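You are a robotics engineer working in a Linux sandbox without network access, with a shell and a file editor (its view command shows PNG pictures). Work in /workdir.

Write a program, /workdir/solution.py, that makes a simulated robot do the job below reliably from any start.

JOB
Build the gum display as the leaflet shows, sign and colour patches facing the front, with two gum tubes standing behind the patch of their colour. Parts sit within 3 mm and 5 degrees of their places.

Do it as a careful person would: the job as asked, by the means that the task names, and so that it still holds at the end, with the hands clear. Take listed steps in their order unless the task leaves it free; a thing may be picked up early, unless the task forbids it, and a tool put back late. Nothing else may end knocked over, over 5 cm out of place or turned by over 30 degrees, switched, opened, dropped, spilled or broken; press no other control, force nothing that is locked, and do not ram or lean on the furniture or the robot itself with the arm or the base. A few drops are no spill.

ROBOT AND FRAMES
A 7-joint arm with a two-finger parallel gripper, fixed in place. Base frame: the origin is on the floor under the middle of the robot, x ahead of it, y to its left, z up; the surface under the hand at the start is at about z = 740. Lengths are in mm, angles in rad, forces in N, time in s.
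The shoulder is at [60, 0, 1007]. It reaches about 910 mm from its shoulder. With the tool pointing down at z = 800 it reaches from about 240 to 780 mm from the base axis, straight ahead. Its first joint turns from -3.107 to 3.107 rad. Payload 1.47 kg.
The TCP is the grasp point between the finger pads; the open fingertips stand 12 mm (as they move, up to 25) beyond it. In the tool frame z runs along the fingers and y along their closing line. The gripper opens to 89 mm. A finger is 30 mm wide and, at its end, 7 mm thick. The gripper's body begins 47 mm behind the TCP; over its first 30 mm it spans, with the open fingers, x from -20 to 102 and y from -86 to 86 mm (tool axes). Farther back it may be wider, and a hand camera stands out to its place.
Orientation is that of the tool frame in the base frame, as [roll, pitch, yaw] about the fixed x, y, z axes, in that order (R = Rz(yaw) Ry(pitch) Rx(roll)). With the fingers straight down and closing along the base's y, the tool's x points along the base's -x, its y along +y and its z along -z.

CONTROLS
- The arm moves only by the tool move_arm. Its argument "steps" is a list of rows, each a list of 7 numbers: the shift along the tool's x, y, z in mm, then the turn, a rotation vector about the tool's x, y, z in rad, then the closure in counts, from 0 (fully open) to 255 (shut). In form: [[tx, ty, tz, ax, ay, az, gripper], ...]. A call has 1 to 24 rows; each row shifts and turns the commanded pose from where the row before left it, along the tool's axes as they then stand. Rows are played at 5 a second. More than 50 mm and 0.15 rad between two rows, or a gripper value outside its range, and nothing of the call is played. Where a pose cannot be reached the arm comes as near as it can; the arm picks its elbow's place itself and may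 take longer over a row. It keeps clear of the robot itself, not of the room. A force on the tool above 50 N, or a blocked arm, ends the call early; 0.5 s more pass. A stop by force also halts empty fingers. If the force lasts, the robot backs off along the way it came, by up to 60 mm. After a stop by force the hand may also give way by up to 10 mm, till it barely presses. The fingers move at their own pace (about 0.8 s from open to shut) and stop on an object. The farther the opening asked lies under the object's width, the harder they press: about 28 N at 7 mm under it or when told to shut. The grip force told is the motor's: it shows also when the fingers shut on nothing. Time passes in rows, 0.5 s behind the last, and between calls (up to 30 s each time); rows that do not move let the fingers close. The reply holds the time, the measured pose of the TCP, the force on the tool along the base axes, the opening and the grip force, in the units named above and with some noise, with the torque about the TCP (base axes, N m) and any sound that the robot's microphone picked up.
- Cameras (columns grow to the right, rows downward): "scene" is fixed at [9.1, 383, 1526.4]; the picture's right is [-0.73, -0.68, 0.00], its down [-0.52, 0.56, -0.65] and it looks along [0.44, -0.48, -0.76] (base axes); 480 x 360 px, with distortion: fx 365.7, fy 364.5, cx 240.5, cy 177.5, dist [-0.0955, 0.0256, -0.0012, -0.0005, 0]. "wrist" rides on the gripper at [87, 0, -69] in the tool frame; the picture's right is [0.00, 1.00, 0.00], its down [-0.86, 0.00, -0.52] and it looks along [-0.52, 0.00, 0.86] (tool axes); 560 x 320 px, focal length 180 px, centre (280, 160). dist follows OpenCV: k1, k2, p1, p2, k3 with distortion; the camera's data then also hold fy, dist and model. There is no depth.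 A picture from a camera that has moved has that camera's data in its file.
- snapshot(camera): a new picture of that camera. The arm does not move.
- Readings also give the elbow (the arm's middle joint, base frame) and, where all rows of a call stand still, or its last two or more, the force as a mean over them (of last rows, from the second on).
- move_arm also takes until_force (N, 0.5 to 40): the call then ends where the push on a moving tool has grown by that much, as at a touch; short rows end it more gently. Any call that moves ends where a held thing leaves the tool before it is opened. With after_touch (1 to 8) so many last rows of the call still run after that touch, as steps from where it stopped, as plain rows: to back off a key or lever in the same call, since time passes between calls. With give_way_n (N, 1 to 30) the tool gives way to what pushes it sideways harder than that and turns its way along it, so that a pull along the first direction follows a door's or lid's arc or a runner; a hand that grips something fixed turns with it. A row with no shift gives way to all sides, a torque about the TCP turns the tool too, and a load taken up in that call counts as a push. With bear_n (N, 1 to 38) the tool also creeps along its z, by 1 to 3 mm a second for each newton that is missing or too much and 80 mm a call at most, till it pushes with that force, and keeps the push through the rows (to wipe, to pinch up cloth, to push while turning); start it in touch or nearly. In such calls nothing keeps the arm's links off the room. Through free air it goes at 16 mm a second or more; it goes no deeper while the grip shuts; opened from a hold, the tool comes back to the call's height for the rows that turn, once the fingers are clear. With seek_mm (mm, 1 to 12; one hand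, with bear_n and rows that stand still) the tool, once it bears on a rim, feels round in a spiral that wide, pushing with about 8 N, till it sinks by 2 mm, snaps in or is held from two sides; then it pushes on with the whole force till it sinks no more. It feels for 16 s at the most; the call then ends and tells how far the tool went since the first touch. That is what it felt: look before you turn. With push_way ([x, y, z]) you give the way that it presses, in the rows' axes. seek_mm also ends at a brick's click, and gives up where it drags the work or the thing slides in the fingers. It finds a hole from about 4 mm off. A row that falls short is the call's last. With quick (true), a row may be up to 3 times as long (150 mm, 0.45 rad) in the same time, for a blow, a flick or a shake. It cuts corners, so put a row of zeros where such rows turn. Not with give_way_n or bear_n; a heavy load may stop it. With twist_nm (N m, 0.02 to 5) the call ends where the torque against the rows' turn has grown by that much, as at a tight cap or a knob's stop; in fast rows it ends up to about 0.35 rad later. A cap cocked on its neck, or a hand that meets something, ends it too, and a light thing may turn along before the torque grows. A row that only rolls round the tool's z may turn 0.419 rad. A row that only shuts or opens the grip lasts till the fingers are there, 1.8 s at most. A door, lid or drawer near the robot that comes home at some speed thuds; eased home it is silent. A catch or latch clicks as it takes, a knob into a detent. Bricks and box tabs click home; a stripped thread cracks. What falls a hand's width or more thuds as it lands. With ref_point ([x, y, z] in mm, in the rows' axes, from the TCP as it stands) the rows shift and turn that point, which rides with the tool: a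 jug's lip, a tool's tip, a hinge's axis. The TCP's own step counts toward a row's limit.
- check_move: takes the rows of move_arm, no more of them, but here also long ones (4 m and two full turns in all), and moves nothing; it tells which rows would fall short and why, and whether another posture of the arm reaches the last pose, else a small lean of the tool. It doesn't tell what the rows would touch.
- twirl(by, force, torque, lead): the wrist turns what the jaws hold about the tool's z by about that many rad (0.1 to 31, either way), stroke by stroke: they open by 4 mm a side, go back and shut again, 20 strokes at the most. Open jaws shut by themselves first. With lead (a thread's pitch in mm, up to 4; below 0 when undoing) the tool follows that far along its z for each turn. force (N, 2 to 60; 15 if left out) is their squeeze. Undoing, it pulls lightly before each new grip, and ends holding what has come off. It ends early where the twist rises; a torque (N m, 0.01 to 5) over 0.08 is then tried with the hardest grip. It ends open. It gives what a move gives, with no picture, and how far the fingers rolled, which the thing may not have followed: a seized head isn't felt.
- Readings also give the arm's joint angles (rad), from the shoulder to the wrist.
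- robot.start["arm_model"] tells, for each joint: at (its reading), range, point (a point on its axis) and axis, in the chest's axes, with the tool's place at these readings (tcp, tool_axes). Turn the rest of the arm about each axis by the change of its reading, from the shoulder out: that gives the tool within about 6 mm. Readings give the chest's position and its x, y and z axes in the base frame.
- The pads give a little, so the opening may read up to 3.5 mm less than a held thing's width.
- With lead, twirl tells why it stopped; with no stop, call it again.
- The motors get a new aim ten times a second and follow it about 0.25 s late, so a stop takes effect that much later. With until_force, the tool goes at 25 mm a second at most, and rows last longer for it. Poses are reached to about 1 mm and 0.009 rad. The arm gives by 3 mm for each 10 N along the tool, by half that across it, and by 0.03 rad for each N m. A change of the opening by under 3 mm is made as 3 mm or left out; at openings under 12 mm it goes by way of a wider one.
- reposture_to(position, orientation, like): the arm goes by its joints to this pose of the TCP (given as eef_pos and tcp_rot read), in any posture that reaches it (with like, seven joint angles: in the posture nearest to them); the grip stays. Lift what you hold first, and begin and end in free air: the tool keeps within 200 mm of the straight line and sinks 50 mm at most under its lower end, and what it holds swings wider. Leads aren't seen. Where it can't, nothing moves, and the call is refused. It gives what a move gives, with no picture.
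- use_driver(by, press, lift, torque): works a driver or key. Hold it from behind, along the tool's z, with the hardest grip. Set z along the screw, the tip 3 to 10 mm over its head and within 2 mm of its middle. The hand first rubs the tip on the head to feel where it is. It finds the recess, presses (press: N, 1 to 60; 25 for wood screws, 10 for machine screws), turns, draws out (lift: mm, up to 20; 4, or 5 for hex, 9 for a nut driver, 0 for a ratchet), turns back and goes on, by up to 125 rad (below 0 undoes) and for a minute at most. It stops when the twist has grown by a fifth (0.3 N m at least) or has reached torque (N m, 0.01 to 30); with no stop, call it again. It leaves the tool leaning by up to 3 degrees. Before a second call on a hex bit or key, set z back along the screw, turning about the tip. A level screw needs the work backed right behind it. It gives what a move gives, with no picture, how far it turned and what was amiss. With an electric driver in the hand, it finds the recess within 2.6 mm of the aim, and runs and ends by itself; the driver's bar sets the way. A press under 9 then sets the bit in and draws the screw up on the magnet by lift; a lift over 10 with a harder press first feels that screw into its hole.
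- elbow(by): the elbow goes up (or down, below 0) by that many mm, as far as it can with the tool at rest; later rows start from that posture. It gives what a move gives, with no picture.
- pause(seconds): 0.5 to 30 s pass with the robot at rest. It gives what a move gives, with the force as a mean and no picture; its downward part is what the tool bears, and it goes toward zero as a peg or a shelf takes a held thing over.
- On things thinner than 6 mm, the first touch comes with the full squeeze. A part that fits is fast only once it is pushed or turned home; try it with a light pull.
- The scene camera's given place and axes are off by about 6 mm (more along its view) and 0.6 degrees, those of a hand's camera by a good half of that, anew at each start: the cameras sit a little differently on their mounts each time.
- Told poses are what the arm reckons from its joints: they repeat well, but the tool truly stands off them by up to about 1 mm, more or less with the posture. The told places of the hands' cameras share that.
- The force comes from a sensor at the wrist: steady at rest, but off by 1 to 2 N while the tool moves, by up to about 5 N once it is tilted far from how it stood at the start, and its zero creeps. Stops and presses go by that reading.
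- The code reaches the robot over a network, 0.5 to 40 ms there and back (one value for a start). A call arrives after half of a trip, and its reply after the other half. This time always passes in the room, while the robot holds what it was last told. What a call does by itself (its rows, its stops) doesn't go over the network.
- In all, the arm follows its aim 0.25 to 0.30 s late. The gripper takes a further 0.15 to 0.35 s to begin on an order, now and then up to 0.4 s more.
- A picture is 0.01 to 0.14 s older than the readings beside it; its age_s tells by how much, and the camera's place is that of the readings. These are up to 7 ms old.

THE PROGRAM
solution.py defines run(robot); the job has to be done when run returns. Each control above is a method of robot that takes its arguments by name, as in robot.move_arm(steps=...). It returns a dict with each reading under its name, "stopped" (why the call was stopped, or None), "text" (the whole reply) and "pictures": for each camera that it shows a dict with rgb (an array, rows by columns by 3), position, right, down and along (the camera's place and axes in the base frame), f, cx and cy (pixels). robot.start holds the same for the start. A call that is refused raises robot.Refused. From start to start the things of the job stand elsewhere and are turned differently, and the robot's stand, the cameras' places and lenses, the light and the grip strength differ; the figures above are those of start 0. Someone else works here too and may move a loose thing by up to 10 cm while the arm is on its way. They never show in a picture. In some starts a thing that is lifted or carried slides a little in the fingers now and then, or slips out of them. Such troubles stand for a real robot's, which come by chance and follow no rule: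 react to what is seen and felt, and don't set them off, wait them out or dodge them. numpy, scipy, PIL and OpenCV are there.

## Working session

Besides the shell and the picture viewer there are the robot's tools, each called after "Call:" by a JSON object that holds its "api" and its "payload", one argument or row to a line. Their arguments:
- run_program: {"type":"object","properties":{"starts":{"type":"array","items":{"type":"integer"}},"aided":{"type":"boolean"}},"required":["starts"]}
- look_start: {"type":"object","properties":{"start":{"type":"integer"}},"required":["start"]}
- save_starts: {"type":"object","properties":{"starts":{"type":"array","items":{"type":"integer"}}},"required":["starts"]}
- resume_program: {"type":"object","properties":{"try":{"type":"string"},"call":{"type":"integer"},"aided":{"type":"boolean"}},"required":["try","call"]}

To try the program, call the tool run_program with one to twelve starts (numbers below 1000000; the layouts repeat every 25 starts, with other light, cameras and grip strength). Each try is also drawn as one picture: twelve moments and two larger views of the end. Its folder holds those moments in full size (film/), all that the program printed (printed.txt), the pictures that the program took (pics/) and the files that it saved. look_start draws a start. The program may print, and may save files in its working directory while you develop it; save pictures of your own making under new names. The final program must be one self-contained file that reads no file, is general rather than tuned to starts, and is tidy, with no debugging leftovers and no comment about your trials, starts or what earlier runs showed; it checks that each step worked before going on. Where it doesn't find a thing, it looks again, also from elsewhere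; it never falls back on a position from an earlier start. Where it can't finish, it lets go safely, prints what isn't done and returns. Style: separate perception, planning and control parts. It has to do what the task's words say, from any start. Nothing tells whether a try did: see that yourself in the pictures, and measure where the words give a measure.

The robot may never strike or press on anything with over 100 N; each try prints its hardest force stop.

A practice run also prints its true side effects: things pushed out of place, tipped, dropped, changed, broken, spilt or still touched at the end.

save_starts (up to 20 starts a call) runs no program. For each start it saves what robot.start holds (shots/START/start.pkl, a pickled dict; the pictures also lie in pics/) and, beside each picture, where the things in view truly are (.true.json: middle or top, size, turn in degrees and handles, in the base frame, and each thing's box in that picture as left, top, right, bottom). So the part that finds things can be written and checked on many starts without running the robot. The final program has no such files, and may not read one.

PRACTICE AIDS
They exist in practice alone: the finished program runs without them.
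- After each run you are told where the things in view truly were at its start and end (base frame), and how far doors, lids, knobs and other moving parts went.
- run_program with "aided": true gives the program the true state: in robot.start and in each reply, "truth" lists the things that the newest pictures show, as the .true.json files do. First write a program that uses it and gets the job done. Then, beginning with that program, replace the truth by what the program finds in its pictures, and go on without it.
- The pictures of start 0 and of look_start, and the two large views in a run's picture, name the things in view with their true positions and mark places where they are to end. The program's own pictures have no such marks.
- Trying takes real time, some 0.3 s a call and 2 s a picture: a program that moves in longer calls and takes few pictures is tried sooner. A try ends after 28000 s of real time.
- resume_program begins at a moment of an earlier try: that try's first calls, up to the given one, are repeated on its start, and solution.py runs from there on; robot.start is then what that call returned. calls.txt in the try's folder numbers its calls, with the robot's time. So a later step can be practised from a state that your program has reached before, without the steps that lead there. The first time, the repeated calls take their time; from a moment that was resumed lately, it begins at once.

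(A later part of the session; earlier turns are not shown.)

View /workdir/tmp/a.png

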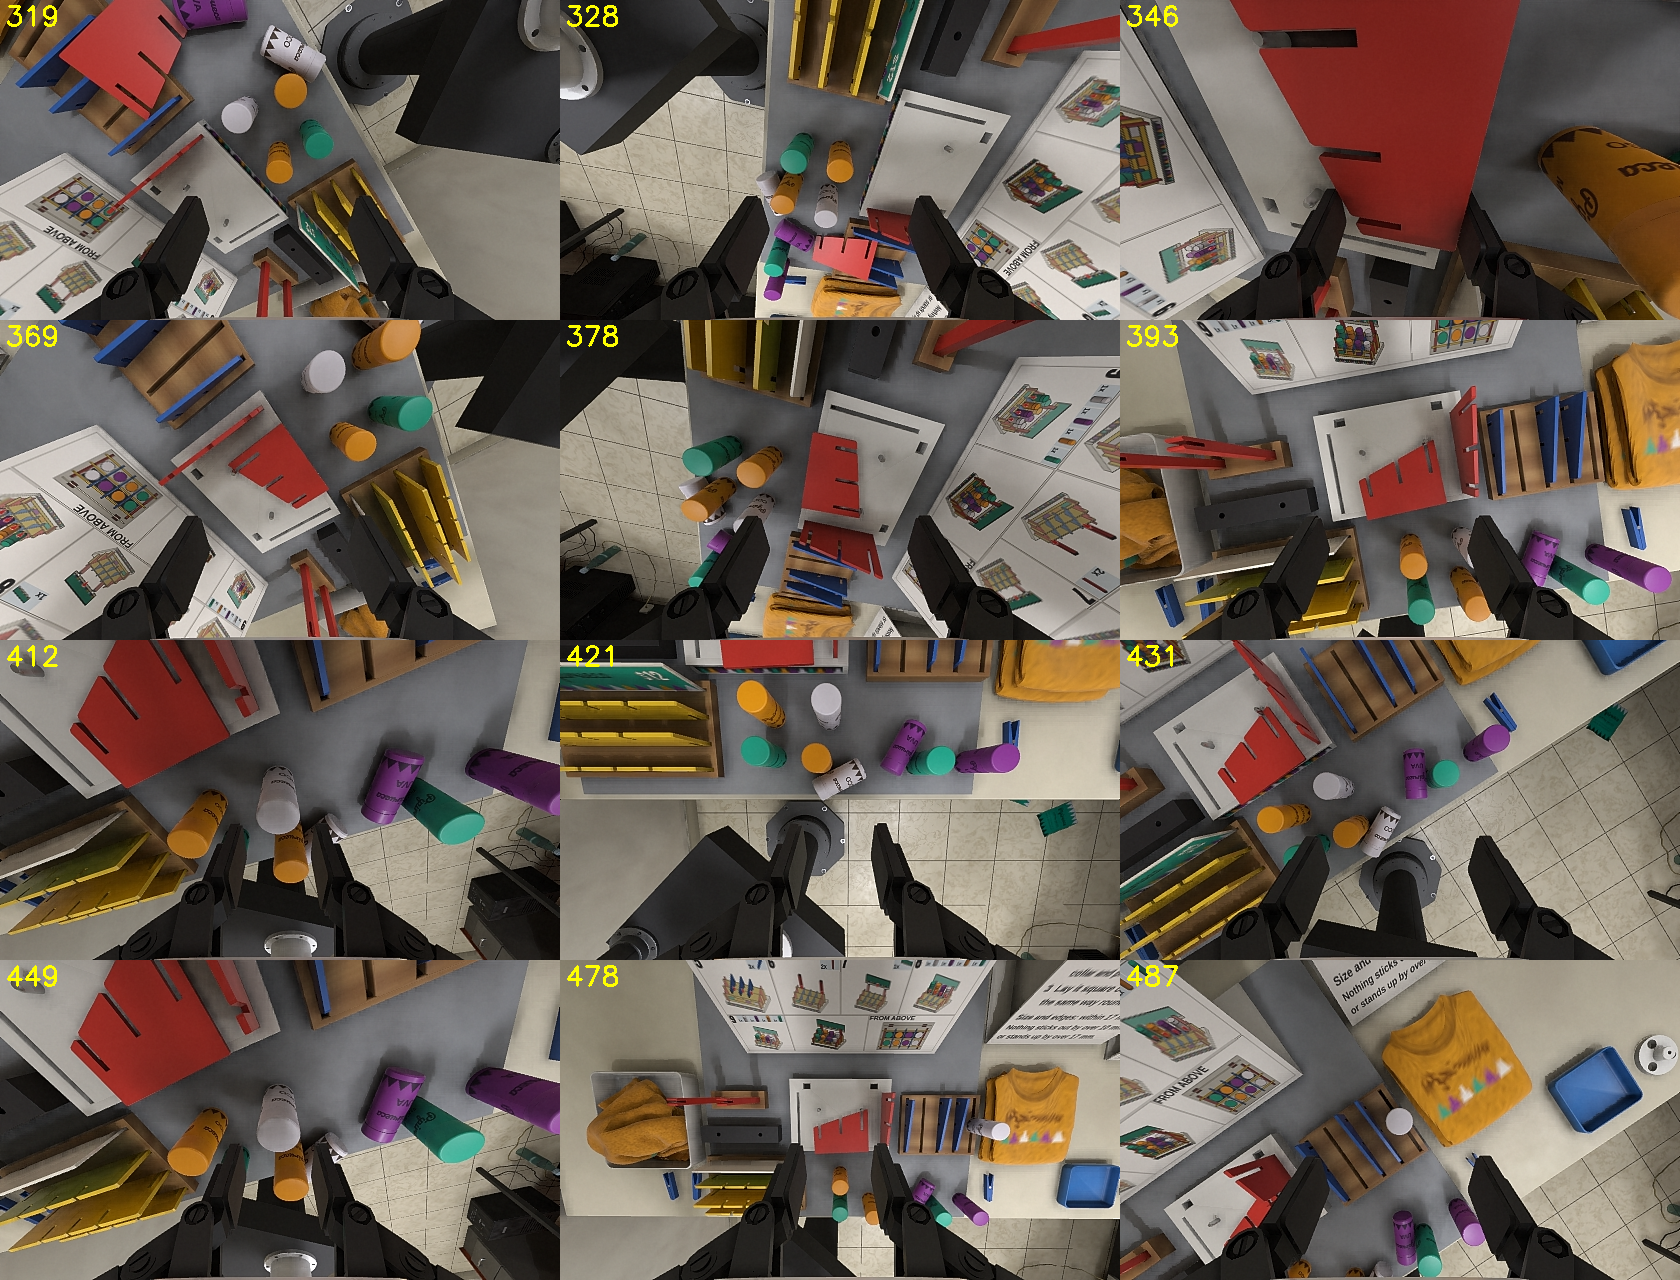

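```bash
cd /workdir && cat src/f_bench.py
```

```text
# ======================================================================================
# The job: keeping track of the bench
# ======================================================================================

MAT_LEVEL = 747.0
ROUND = (((-2, 0.1), (-1.2, 0.25), (-2.2, -0.3)), ((0, 0.5), (0, 0.65)),  # four stances, with some to fall back on
         ((0, 0.0), (0, 0.15), (0.8, 0.5)), ((2, 0.1), (1.2, 0.25), (2.2, -0.3)))
KIT = [step.name for step in building_steps() + stocking_steps(FLAVOURS)]


def kit_without(bodies):
    names = list(KIT)
    for body in bodies:
        names.remove(body.name)
    return names


class Bench:
    """What is known of the bench, and the looking by which it is kept up to date."""

    def __init__(self, robot, arm):
        self.robot, self.arm = robot, arm
        self.mount = inverse(arm.tool) @ told_place(robot.start["pictures"]["wrist"])
        self.grey = None
        self.display = None
        self.base = Body("base", BASE, pose(), -5)
        self.built = []    # the parts that are in place, in the display's frame
        self.loose, self.racks = [], []
        self.held = None   # the part in the fingers, in the tool's frame
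        self.stray = None  # a part that has left the fingers and not been seen since, where it is thought to be

    @property
    def mat(self):
        return self.display[2, 3] - BASE_HEIGHT

    def assembly(self):
        return [] if self.display is None else moved([self.base] + self.built, pose(), self.display)

    def things(self, but=None):
        return [body for body in self.assembly() + self.loose + [self.stray] if body and body is not but]

    def obstacles(self, but=None):
        return self.things(but) + self.racks

    def way_to(self, start, end, held, but=None):
        """The empty hand keeps well away from all. A part is carried low, so that it has not far to fall."""
        if not held:
            return route(start, end, [hand(pose(), FULL_OPENING)], self.things(but), MAT_LEVEL + 88, 80)
        load = [hand(pose(), min(np.ptp(held.corners[:, 1]), FULL_OPENING)), held]
        floor = self.mat + (0 if held.kind == "tube" else TUBE_HEIGHT)  # tubes are only watched in their own turn
        return route(start, end, load, self.obstacles(but), floor, 20)

    def travel(self, end):
        self.arm.move(*self.way_to(self.arm.aim, end, self.held))

    # Taking pictures

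    def snap(self):
        picture = self.robot.snapshot(camera="wrist")["pictures"]["wrist"]
        keep(self)  #DEV
        tool = self.arm.tool
        return View(picture, tool @ self.mount, hand(tool, self.arm.opening, wedged=False), self.grey)

    def look(self, target, distance, stances):
        """A view of the target from the first stance (yaw and lean) that the arm can take, or None."""
        for share, (yaw, lean) in product((1, 1.25), stances):
            camera = tool_turn(yaw, lean) @ self.mount[:3, :3]
            tool = pose(target - share * distance * camera[:, 2], camera) @ inverse(self.mount)
            opening = opening_for(self.arm.closure)
            if ((self.display is None or clear_of_bench(tool, opening, self.display))
                    and hand_room(tool, opening, self.obstacles()) > 12
                    and self.arm.reaches(*self.way_to(self.arm.aim, tool, self.held))):
                with suppress(OutOfReach):
                    self.travel(tool)
                    return self.snap()
                self.arm.unwind()
        return None

    def look_down(self, target, distance):
        yaw = bearing(target) if self.display is None else heading(self.display)
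        stances = [(yaw + np.pi + spin, lean) for spin in (0, 1.2, -1.2) for lean in (0.4, 0.15)]
        return self.look(target, distance, stances)

    def look_at_front(self, frame, point, distance):
        stances = [(heading(frame) + spin, lean) for lean in (0, -0.25) for spin in (0.7, -0.7, 0, 1.0, -1.0)]
        return self.look(carry(frame, point), distance, stances)

    def look_round(self, target):
        """Views of the target from several sides."""
        self.arm.closure = closure_for(FULL_OPENING)
        yaw = bearing(target) + np.pi
        views = [self.look(target, 270, [(yaw + spin, lean) for spin, lean in stances]) for stances in ROUND]
        return [view for view in views if view]

    # Finding the display

    def spot_base(self, target):
        """The rough pose of the base, but for a half turn, if it lies near the target."""
        view = self.look_down(target, 410)
        guesses = Chart([view], target, 300, cell=3).candidates(BASE, target[2], 3) if view else []
        fits = [locate([view], self.base.at(guess), [], 12, 4) for guess in guesses]
        note("base", [(round(float(f.support), 2), f.count) for f in fits])  #DEV
        return max(fits, key=lambda result: result.count, default=None)

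    def find_display(self):
        """Looks where the scene camera sees a likely base, then all over the bench."""
        level = MAT_LEVEL + BASE_HEIGHT
        picture = self.robot.snapshot(camera="scene")["pictures"]["scene"]
        chart = Chart([View(picture, told_place(picture))], 350 * X, 600, cell=5)
        targets = [guess[:3, 3] for guess in chart.candidates(BASE, level, 1)]
        targets += [turn(Z * angle) @ (520, 0, level) for angle in (0, 0.6, -0.6, 1.2, -1.2, 1.8, -1.8)]
        for target in targets:
            best = self.spot_base(target)
            if best and best.support > 0.6 and best.count > 80 and self.measure_display(best.pose):
                return
        raise Trouble("the display's base was not found")

    def measure_display(self, rough):
        """Looks at the base from all sides, which also tells how the camera sits on the hand."""
        sightings, views = [], []
        for quarters, lean in ((2, 0.4), (1, 0.4), (1, 0), (2, 0), (-1, 0), (-1, 0.4)):
            view = self.look(carry(rough, 10 * X), 275 - 70 * lean, [(heading(rough) + quarters * np.pi / 2, lean)])
            if not view:
                continue
            if not sightings:
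                turns = [locate([view], self.base.at(guess), [], 9, 4) for guess in (rough, rough @ BASE_TURNED)]
                note("turns", [(round(float(f.support), 2), f.count) for f in turns])  #DEV
                rough = max(turns, key=lambda result: result.count).pose
            near = locate([view], self.base.at(rough), [], 9, 4).pose
            seen = fit([view], [self.base.at(near)], [], near, np.repeat([10, 0.03], 3))
            if seen.support > 0.6:
                sightings.append((view.hand.pose, seen))
                views.append(view)
        if len(sightings) < 4:
            return False
        self.grey = mat_colour(views, rough)
        self.mount, self.display = calibrate(sightings, self.mount, rough)
        note("display", self.display[:3, 3], np.degrees(heading(self.display)), "grey", self.grey)  #DEV
        return True

    def track(self, view, point):
        """Sets the display's pose by this view, most exactly at the given point of it; False if it isn't seen."""
        bodies = self.assembly()
        scenery = self.things()[len(bodies):] + moved([self.held] * bool(self.held), pose(), view.hand.pose)
        shifts, yaws = np.linspace(-10, 10, 17), np.linspace(-0.04, 0.04, 9)
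        starts = self.display, search([view], bodies, scenery, self.display, {0: shifts, 1: shifts, 5: yaws}, 20)
        spread = (4, 4, 2, 0.005, 0.005, 0.015)
        result = max((fit([view], bodies, scenery, self.display, spread, start, (3, 2, 1.2)) for start in starts),
                     key=lambda result: result.count)
        seen, known = carry(result.pose, point), carry(self.display, point)
        seen += (seen - view.eye) * (known - seen)[2] / (seen - view.eye)[2]
        note("   display", (seen - known) @ self.display[:3, :3], wrapped(heading(result.pose) - heading(self.display)) * 1e3, result.support, result.count)  #DEV
        if result.support > 0.5:
            self.display = upright(seen, heading(result.pose)) @ pose(-point)
        return result.support > 0.5

    def find_display_again(self):
        """Looks for the display from above; False if it doesn't show."""
        former, best = self.display, self.spot_base(self.display[:3, 3])
        view = self.snap()
        for guess in [former] + ([best.pose, best.pose @ BASE_TURNED] if best else []):
            self.display = upright((*guess[:2, 3], former[2, 3]), heading(guess))
            if abs(wrapped(heading(guess) - heading(former))) < 1.5 and self.track(view, np.zeros(3)):
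                return True
        self.display = former
        return False

    # Finding the parts

    def add_loose(self, part):
        """Notes a part that was found; one that looks the same from behind is taken to face the front."""
        if part.stands and part.shape.period < 4 and part.pose[:3, 0] @ self.display[:3, 0] < 0:
            part.pose = part.pose @ HALF_TURN
        note("found", part.name, offset(self.display, part.pose) * [1, 1, 1, 57.3, 57.3, 57.3], part.centre)  #DEV
        self.loose.append(part)

    def survey(self, spots, distance):
        """Looks down at the spots and adds the standing parts that aren't known yet, the tallest first."""
        views = [view for spot in spots if (view := self.look_down(spot, distance))]
        middle = np.mean(spots, axis=0)
        chart = Chart(views, middle, np.abs(spots - middle).max() + 140)
        for name in sorted(kit_without(self.built + self.loose), key=lambda name: -SHAPES[name].size[2]):
            if views and (part := chart.find(name, self.mat, self.things())):
                self.add_loose(part)
                self.racks += [rack_under(part, self.mat)] * (part.sunk > 2)

    def survey_bench(self, stagger=0.0):
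        """Surveys the bench in lines across the display; a stagger puts them between the first ones."""
        columns = np.arange(-270 - 90 * stagger, 361 + 90 * stagger - 90, 180)
        lines = [[(x + 65 * stagger, y, 30) for y in columns[::(-1) ** row]] for row, x in enumerate((20, -110, -240))]
        self.survey(carry(self.display, np.vstack(lines)), 265 - 35 * stagger)

    def search_near(self, former, point):
        """Looks round the point for a part that may lie in any way, and adds it; False if it isn't there."""
        for _ in range(2):
            views = self.look_round(np.array([*point[:2], max(point[2], self.mat + 30)]))
            part = views and find_fallen(views, former, self.obstacles(self.stray), np.array([*point[:2], self.mat]))
            if not part:
                return False
            point, last_point = part.centre, point
            if np.linalg.norm((point - last_point)[:2]) < 70:
                break
        self.add_loose(replace(part, sunk=footing(part.name)[1] if part.stands else -1))
        return True

    def search_everywhere(self, former):
        """Searches the bench for a part that may lie in any way, nearest to its former place first."""
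        spots = carry(self.display, [(x, y, 0) for x in (20, -170) for y in (-400, -200, 0, 200, 400)])
        spots = sorted(spots, key=lambda spot: np.linalg.norm(spot - former.centre))
        return any(self.search_near(former, spot) for spot in spots)

    def find_stray(self):
        """Looks for a part that has got away, and first at the display, which may have been pushed with it."""
        if self.stray:
            self.find_display_again()
            if not self.search_near(self.stray, self.stray.centre):
                self.search_everywhere(self.stray)
        self.stray = None

    def find(self, name, point):
        """The loose part of that name at the point, else a fallen one, else the nearest; looks again if need be."""
        def rank(body):
            distance = np.linalg.norm(body.position - point)
            return distance > 15, body.stands, distance

        searches = (lambda: None, lambda: self.survey_bench(1), self.survey_bench,
                    lambda: self.search_everywhere(Body(name, SHAPES[name], pose(point))))
        for look_again in searches:
            look_again()
            if parts := [body for body in self.loose if body.name == name]:
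                return min(parts, key=rank)
        raise Missing(f"no {name} was found")

    def read_front(self, part, height, read):
        """Looks at the part's faces in turn till one can be read, and takes that one as its front."""
        for distance in (210, 210, 260, 260):
            view = self.look_at_front(part.pose, height * Z, distance)
            if view and (reading := read(view, part, self.things(part))):
                return reading
            part.pose = part.pose @ HALF_TURN
        return None

    # Checking

    def sight(self, view, body):
        """The fit of a body that should rest where it was last seen."""
        frame = upright(body.position, tool_yaw(view.hand.pose))
        span = np.linalg.norm((body.corners - body.position)[:, :2], axis=1).max()
        spread = (1.5, 1.5, 0.1, 0.002, 0.002, min(1.5 / span, 0.03) if body.shape.period or not body.stands else 1e-4)
        result = fit([view], [body], self.things(body), frame, spread, reaches=(4, 2.5, 1.5))
        note("   see", body.name, offset(frame, result.pose) * [1, 1, 1, 1e3, 1e3, 1e3], result.support, result.count, result.expected, SHARES)  #DEV
        return replace(result, pose=moved([body], frame, result.pose)[0].pose)

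    def confirm(self, part):
        """Checks that the part and its free-standing neighbours are where they were; finds them again if not."""
        view = self.snap()
        seen = self.sight(view, part)
        gone = [part] * (seen.support < (0.55 if part.stands else 0.4))
        for body in nearby(self.loose, part.position, 190):
            if body is not part and body.sunk < 2:
                result = self.sight(view, body)
                gone += [body] * (result.expected > 25 and result.support < 0.3)
        part.pose = seen.pose
        for body in gone:
            note("gone", body.name, body.position)  #DEV
            self.loose.remove(body)
            count = len(self.loose)
            if body.stands:
                self.survey(np.array([*body.position[:2], self.mat + 50]) + extruded(circle(75, 4), 2, 0), 250)
            if len(self.loose) == count:
                self.search_near(body, body.centre)
        return not gone

    def sight_held(self, view, held, slack):
        """A held part as this view shows it, in the tool's frame; it may be off along the pads by the slack."""
        tool = view.hand.pose
        body = held.at(tool @ held.pose)
        frame = upright(body.position, tool_yaw(tool))
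        length = np.abs((body.corners - body.position) @ frame[:3, 0]).max()
        result = fit([view], [body], self.things(), frame, (slack, 1, 0.1, 0.004, 0.06 / length, 0.006),
                     reaches=(4, 2.5, 1.5, 1.2))
        note("   held", offset(frame, result.pose) * [1, 1, 1, 1e3, 1e3, 1e3], result.support, result.count)  #DEV
        return moved([body], frame, inverse(tool) @ result.pose)[0]

    def sight_placed(self, step):
        """Whether the part that was let go shows at its goal, and how far beside it."""
        view = None
        if step.body.kind == "sign":
            view = self.look_at_front(self.display, step.mouth, 260)
        elif step.body.kind == "tube":
            view = self.look_down(carry(self.display, step.place + TUBE_HEIGHT * Z), 200)
        view = view or self.snap()
        self.track(view, step.mouth)
        self.stray = body = step.body.at(self.display @ step.goal)
        spread = (*[max(step.play, 0.5)] * 2, 0.5, 0.005, 0.005, 0.005 * bool(step.shape.period) + 1e-4)
        result = fit([view], [body], self.things(body), body.pose, spread, reaches=(4, 2.5, 1.5))
        note("   placed", offset(body.pose, result.pose) * [1, 1, 1, 1e3, 1e3, 1e3], result.support, result.count, SHARES)  #DEV
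        return result.support > 0.5, offset(body.pose, result.pose)[:2] * bool(step.play)
```

```bash
cd /workdir && sed -n 1,330p src/a_model.py | grep -v "^$" | head -300
```

```text
"""Builds the gum display of the leaflet and stocks it with gum tubes.
The file has five parts: geometry and the shapes of the kit, perception, planning, control,
and the job itself. Lengths are in mm, angles in rad; a pose is a 4 x 4 matrix.
"""
from contextlib import suppress
from dataclasses import dataclass, field, replace
from functools import cached_property, lru_cache
from itertools import combinations, islice, product
import cv2
import numpy as np
from scipy.ndimage import gaussian_filter, gaussian_filter1d, map_coordinates
from scipy.optimize import least_squares, linear_sum_assignment
from scipy.spatial import ConvexHull, cKDTree
from scipy.spatial.transform import Rotation
cv2.setNumThreads(1)
class Trouble(Exception):
    """The job cannot go on."""
class Missing(Trouble):
    """A part is nowhere to be found."""
class Setback(Trouble):
    """A step did not work out, but can be begun again."""
class Bump(Setback):
    """The arm has met something where free air was expected."""
class OutOfReach(Setback):
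    """The arm has fallen short of a pose."""
# ======================================================================================
# Geometry
# ======================================================================================
X, Y, Z = np.eye(3)
HALF_TURN = np.diag([-1.0, -1.0, 1.0, 1.0])
def turn(vector):
    return Rotation.from_rotvec(np.asarray(vector, float)).as_matrix()
def pose(position=(0, 0, 0), rotation=None):
    matrix = np.eye(4)
    matrix[:3, 3] = position
    if rotation is not None:
        matrix[:3, :3] = rotation
    return matrix
def upright(position, yaw):
    return pose(position, turn(Z * yaw))
def inverse(frame):
    return pose(-frame[:3, :3].T @ frame[:3, 3], frame[:3, :3].T)
def carry(frame, points):
    return np.asarray(points, float) @ frame[:3, :3].T + frame[:3, 3]
def shifted(frame, shift):
    return pose(frame[:3, 3] + shift, frame[:3, :3])
def swung(frame, pivot, vector):
    """The frame after a turn about a point, both given in the outer frame."""
    return pose(pivot, turn(vector)) @ pose(-pivot) @ frame
def nudged(frame, twist):
    """The frame after a shift and a turn along its own axes."""
    return frame @ pose(twist[:3], turn(twist[3:]))
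def offset(frame, other):
    """The twist that takes frame to other, along the axes of frame."""
    step = inverse(frame) @ other
    return np.r_[step[:3, 3], Rotation.from_matrix(step[:3, :3]).as_rotvec()]
def separation(frame, other):
    """How far apart two poses are, with 0.01 rad counted as 1 mm."""
    return np.linalg.norm(offset(frame, other) * np.repeat([1, 100], 3))
def bearing(vector):
    return np.arctan2(vector[1], vector[0])
def heading(frame):
    return bearing(frame[:3, 0])
def levelling(frame):
    """The least turn, as a vector, that makes one of the frame's axes vertical."""
    axis = frame[:3, np.abs(frame[2, :3]).argmax()]
    axis = axis * np.sign(axis[2])
    return unit(np.cross(axis, Z)) * np.arccos(min(axis[2], 1))
def wrapped(angle):
    return (angle + np.pi) % (2 * np.pi) - np.pi
def unit(vectors):
    return vectors / np.maximum(np.linalg.norm(vectors, axis=-1, keepdims=True), 1e-9)
def circle(radius, count, centre=(0, 0)):
    angles = 2 * np.pi * np.arange(count) / count
    return np.c_[np.cos(angles), np.sin(angles)] * radius + centre
def rectangle(x0, x1, y0, y1):
    return np.array([(x0, y0), (x1, y0), (x1, y1), (x0, y1)], float)
def extruded(outline, axis, level):
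    """A flat outline as points in space, at the given level along the axis."""
    return np.insert(np.asarray(outline, float), axis, level, axis=1)
def prism(outline, axis, low, high):
    return np.vstack([extruded(outline, axis, low), extruded(outline, axis, high)])
class Solid:
    """A convex body, held as its corners and its bounding planes."""
    def __init__(self, corners):
        self.corners = np.asarray(corners, float)
        planes = np.unique(np.round(ConvexHull(self.corners).equations, 5), axis=0)
        self.normals, self.levels = planes[:, :3], -planes[:, 3]
    def distance(self, points):
        """A lower bound of each point's distance from the solid; negative inside it."""
        return (points @ self.normals.T - self.levels).max(axis=1)
    def span(self, points, direction):
        """How far along the direction the line through each point enters and leaves the solid."""
        rate = self.normals @ direction
        rate = np.where(np.abs(rate) < 1e-6, 1e-6, rate)
        crossing = (self.levels - points @ self.normals.T) / rate
        return crossing[:, rate < 0].max(axis=1), crossing[:, rate > 0].min(axis=1)
    def blocks(self, eye, points, grow):
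        """Which sight lines from the eye to the points cross the solid, grown by a margin."""
        gap = self.levels + grow - self.normals @ eye
        rate = (points - eye) @ self.normals.T
        crossing = gap / np.where(np.abs(rate) < 1e-9, 1e-9, rate)
        enter = np.where(rate < 0, crossing, 0).max(axis=1)
        leave = np.where(rate >= 0, crossing, 1).min(axis=1)
        return np.maximum(enter, 0) < np.minimum(leave, 1)
class Shape:
    """A rigid thing: convex solids that fill it, and the edges that a camera may see."""
    SPACING = 1.25
    def __init__(self, colour=None, period=2 * np.pi):
        self.colour = colour
        self.period = period  # the turn about z after which its outline is the same; 0 if round
        self.solids = []
        self.edges = []
    def add_edge(self, start, end, face, other_face, kind="sharp"):
        """kind: 'sharp' has corners at its ends, 'arc' has none, 'round' shows only in profile."""
        self.edges.append((start, end, face, other_face, kind))
    def add_prism_edges(self, outline, axis, low, high, curved=False):
        """The edges of an anticlockwise outline that is drawn out along an axis."""
        along = np.eye(3)[axis]
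        sides = np.roll(outline, -1, axis=0) - outline
        normals = extruded(unit(np.c_[sides[:, 1], -sides[:, 0]]), axis, 0)
        lower, upper = extruded(outline, axis, low), extruded(outline, axis, high)
        for i, normal in enumerate(normals):
            j = (i + 1) % len(outline)
            blunt = normal @ normals[j] > 0.35 and max(abs(normal[2]), abs(normals[j][2])) > 0.9
            self.add_edge(lower[i], lower[j], -along, normal, "arc" if curved else "sharp")
            self.add_edge(upper[i], upper[j], along, normal, "arc" if curved else "sharp")
            self.add_edge(lower[j], upper[j], normal, normals[j], "round" if curved or blunt else "sharp")
    def add_opening(self, outline, height, curved=False):
        """The rim of a hole in a top face."""
        rim = extruded(outline, 2, height)
        for start, end in zip(rim, np.roll(rim, -1, axis=0)):
            self.add_edge(start, end, Z, Z, "arc" if curved else "sharp")
    @cached_property
    def hull(self):
        return Solid(np.vstack([solid.corners for solid in self.solids]))
    @cached_property
    def bounds(self):
        return self.hull.corners.min(axis=0), self.hull.corners.max(axis=0)
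    @property
    def middle(self):
        return np.mean(self.bounds, axis=0)
    @property
    def size(self):
        return self.bounds[1] - self.bounds[0]
    @property
    def thin(self):
        return self.size.min() <= THICKNESS
    def turned(self, vector):
        """The pose that turns the shape about its middle."""
        return swung(pose(), self.middle, vector)
    @cached_property
    def box(self):
        low, high = self.bounds
        return Solid(prism(rectangle(low[0], high[0], low[1], high[1]), 2, low[2], high[2]))
    @cached_property
    def samples(self):
        """Points along all edges, as a table of arrays."""
        rows = []
        for number, (start, end, face, other_face, kind) in enumerate(self.edges):
            length = np.linalg.norm(end - start)
            count = int(length / 2 / self.SPACING)
            if kind == "arc":
                number = -1 - round(start[2])
            for rank in range(-count, count + 1):
                along = rank * self.SPACING
                rows.append(((start + end) / 2 + along * (end - start) / length,
                             (end - start) / length, face, other_face, number, rank,
                             99.0 if kind == "arc" else length / 2 - abs(along), kind == "round"))
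        names = "point tangent face other_face edge rank margin round".split()
        return {name: np.array(column) for name, column in zip(names, zip(*rows))}
    @cached_property
    def crown(self):
        """Points round the top faces, the angles of their normals, and a point on top, mid-way."""
        table = self.samples
        faces = np.stack([table["face"], table["other_face"]])
        rows = np.flatnonzero((faces[..., 2].max(axis=0) > 0.9) & (np.abs(table["tangent"][:, 2]) < 0.4))
        rows = rows[table["point"][rows, 2] > self.top(table["point"][rows]) - 1]
        rows = rows[np.linspace(0, len(rows) - 1, min(len(rows), 80)).astype(int)]
        normals = np.arctan2(table["tangent"][rows, 0], -table["tangent"][rows, 1])
        spot = np.array([[4.5, 0, 0]] if self.bounds[1][0] > 5 else [[0, 9, 0]], float)
        return table["point"][rows], normals, spot[0] + Z * self.top(spot)
    def top(self, points):
        """The height of the hull's top over each of the points."""
        up = self.hull.normals[:, 2] > 0.5
        normals, levels = self.hull.normals[up], self.hull.levels[up]
        return ((levels - points[:, :2] @ normals[:, :2].T) / normals[:, 2]).min(axis=1)
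    @cached_property
    def skin(self):
        """Points on the edges and across the faces of the solids, for clearance tests."""
        clouds = []
        for solid in self.solids:
            pairs = np.array(np.triu_indices(len(solid.corners), 1)).T
            for start, end in solid.corners[pairs]:
                clouds.append(np.linspace(start, end, int(np.linalg.norm(end - start) / 3) + 2))
        cloud = np.vstack(clouds)
        depth = np.min([solid.distance(cloud) for solid in self.solids], axis=0)
        cloud = cloud[depth > -0.5]
        return cloud[np.unique(np.round(cloud / 2.5), axis=0, return_index=True)[1]]
@dataclass(eq=False)
class Body:
    """A shape at a pose. The lowest `sunk` mm of it are hidden in a rack."""
    name: str
    shape: Shape
    pose: np.ndarray
    sunk: float = -1.0
    @property
    def position(self):
        return self.pose[:3, 3]
    @property
    def kind(self):
        return self.name.split()[-1]
    @property
    def centre(self):
        return carry(self.pose, self.shape.middle)
    @property
    def corners(self):
        return carry(self.pose, self.shape.hull.corners)
    @property
    def stands(self):
        """Whether it is the right way up, if perhaps a little tilted."""
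        return bool(self.pose[2, 2] > 0.98)
    @property
    def face(self):
        """The upper one of the two normals of its broadest sides."""
        normal = self.pose[:3, self.shape.size.argmin()]
        return normal if normal[2] >= 0 else -normal
    @property
    def flat(self):
        """Whether it is a plate that lies on one of its faces."""
        return bool(self.shape.thin and self.face[2] > 0.995)
    @property
    def lengthwise(self):
        return self.pose[:3, self.shape.size.argmax()]
    def at(self, new_pose):
        return replace(self, pose=new_pose)
def moved(bodies, frame, new_frame):
    change = new_frame @ inverse(frame)
    return [body.at(change @ body.pose) for body in bodies]
```

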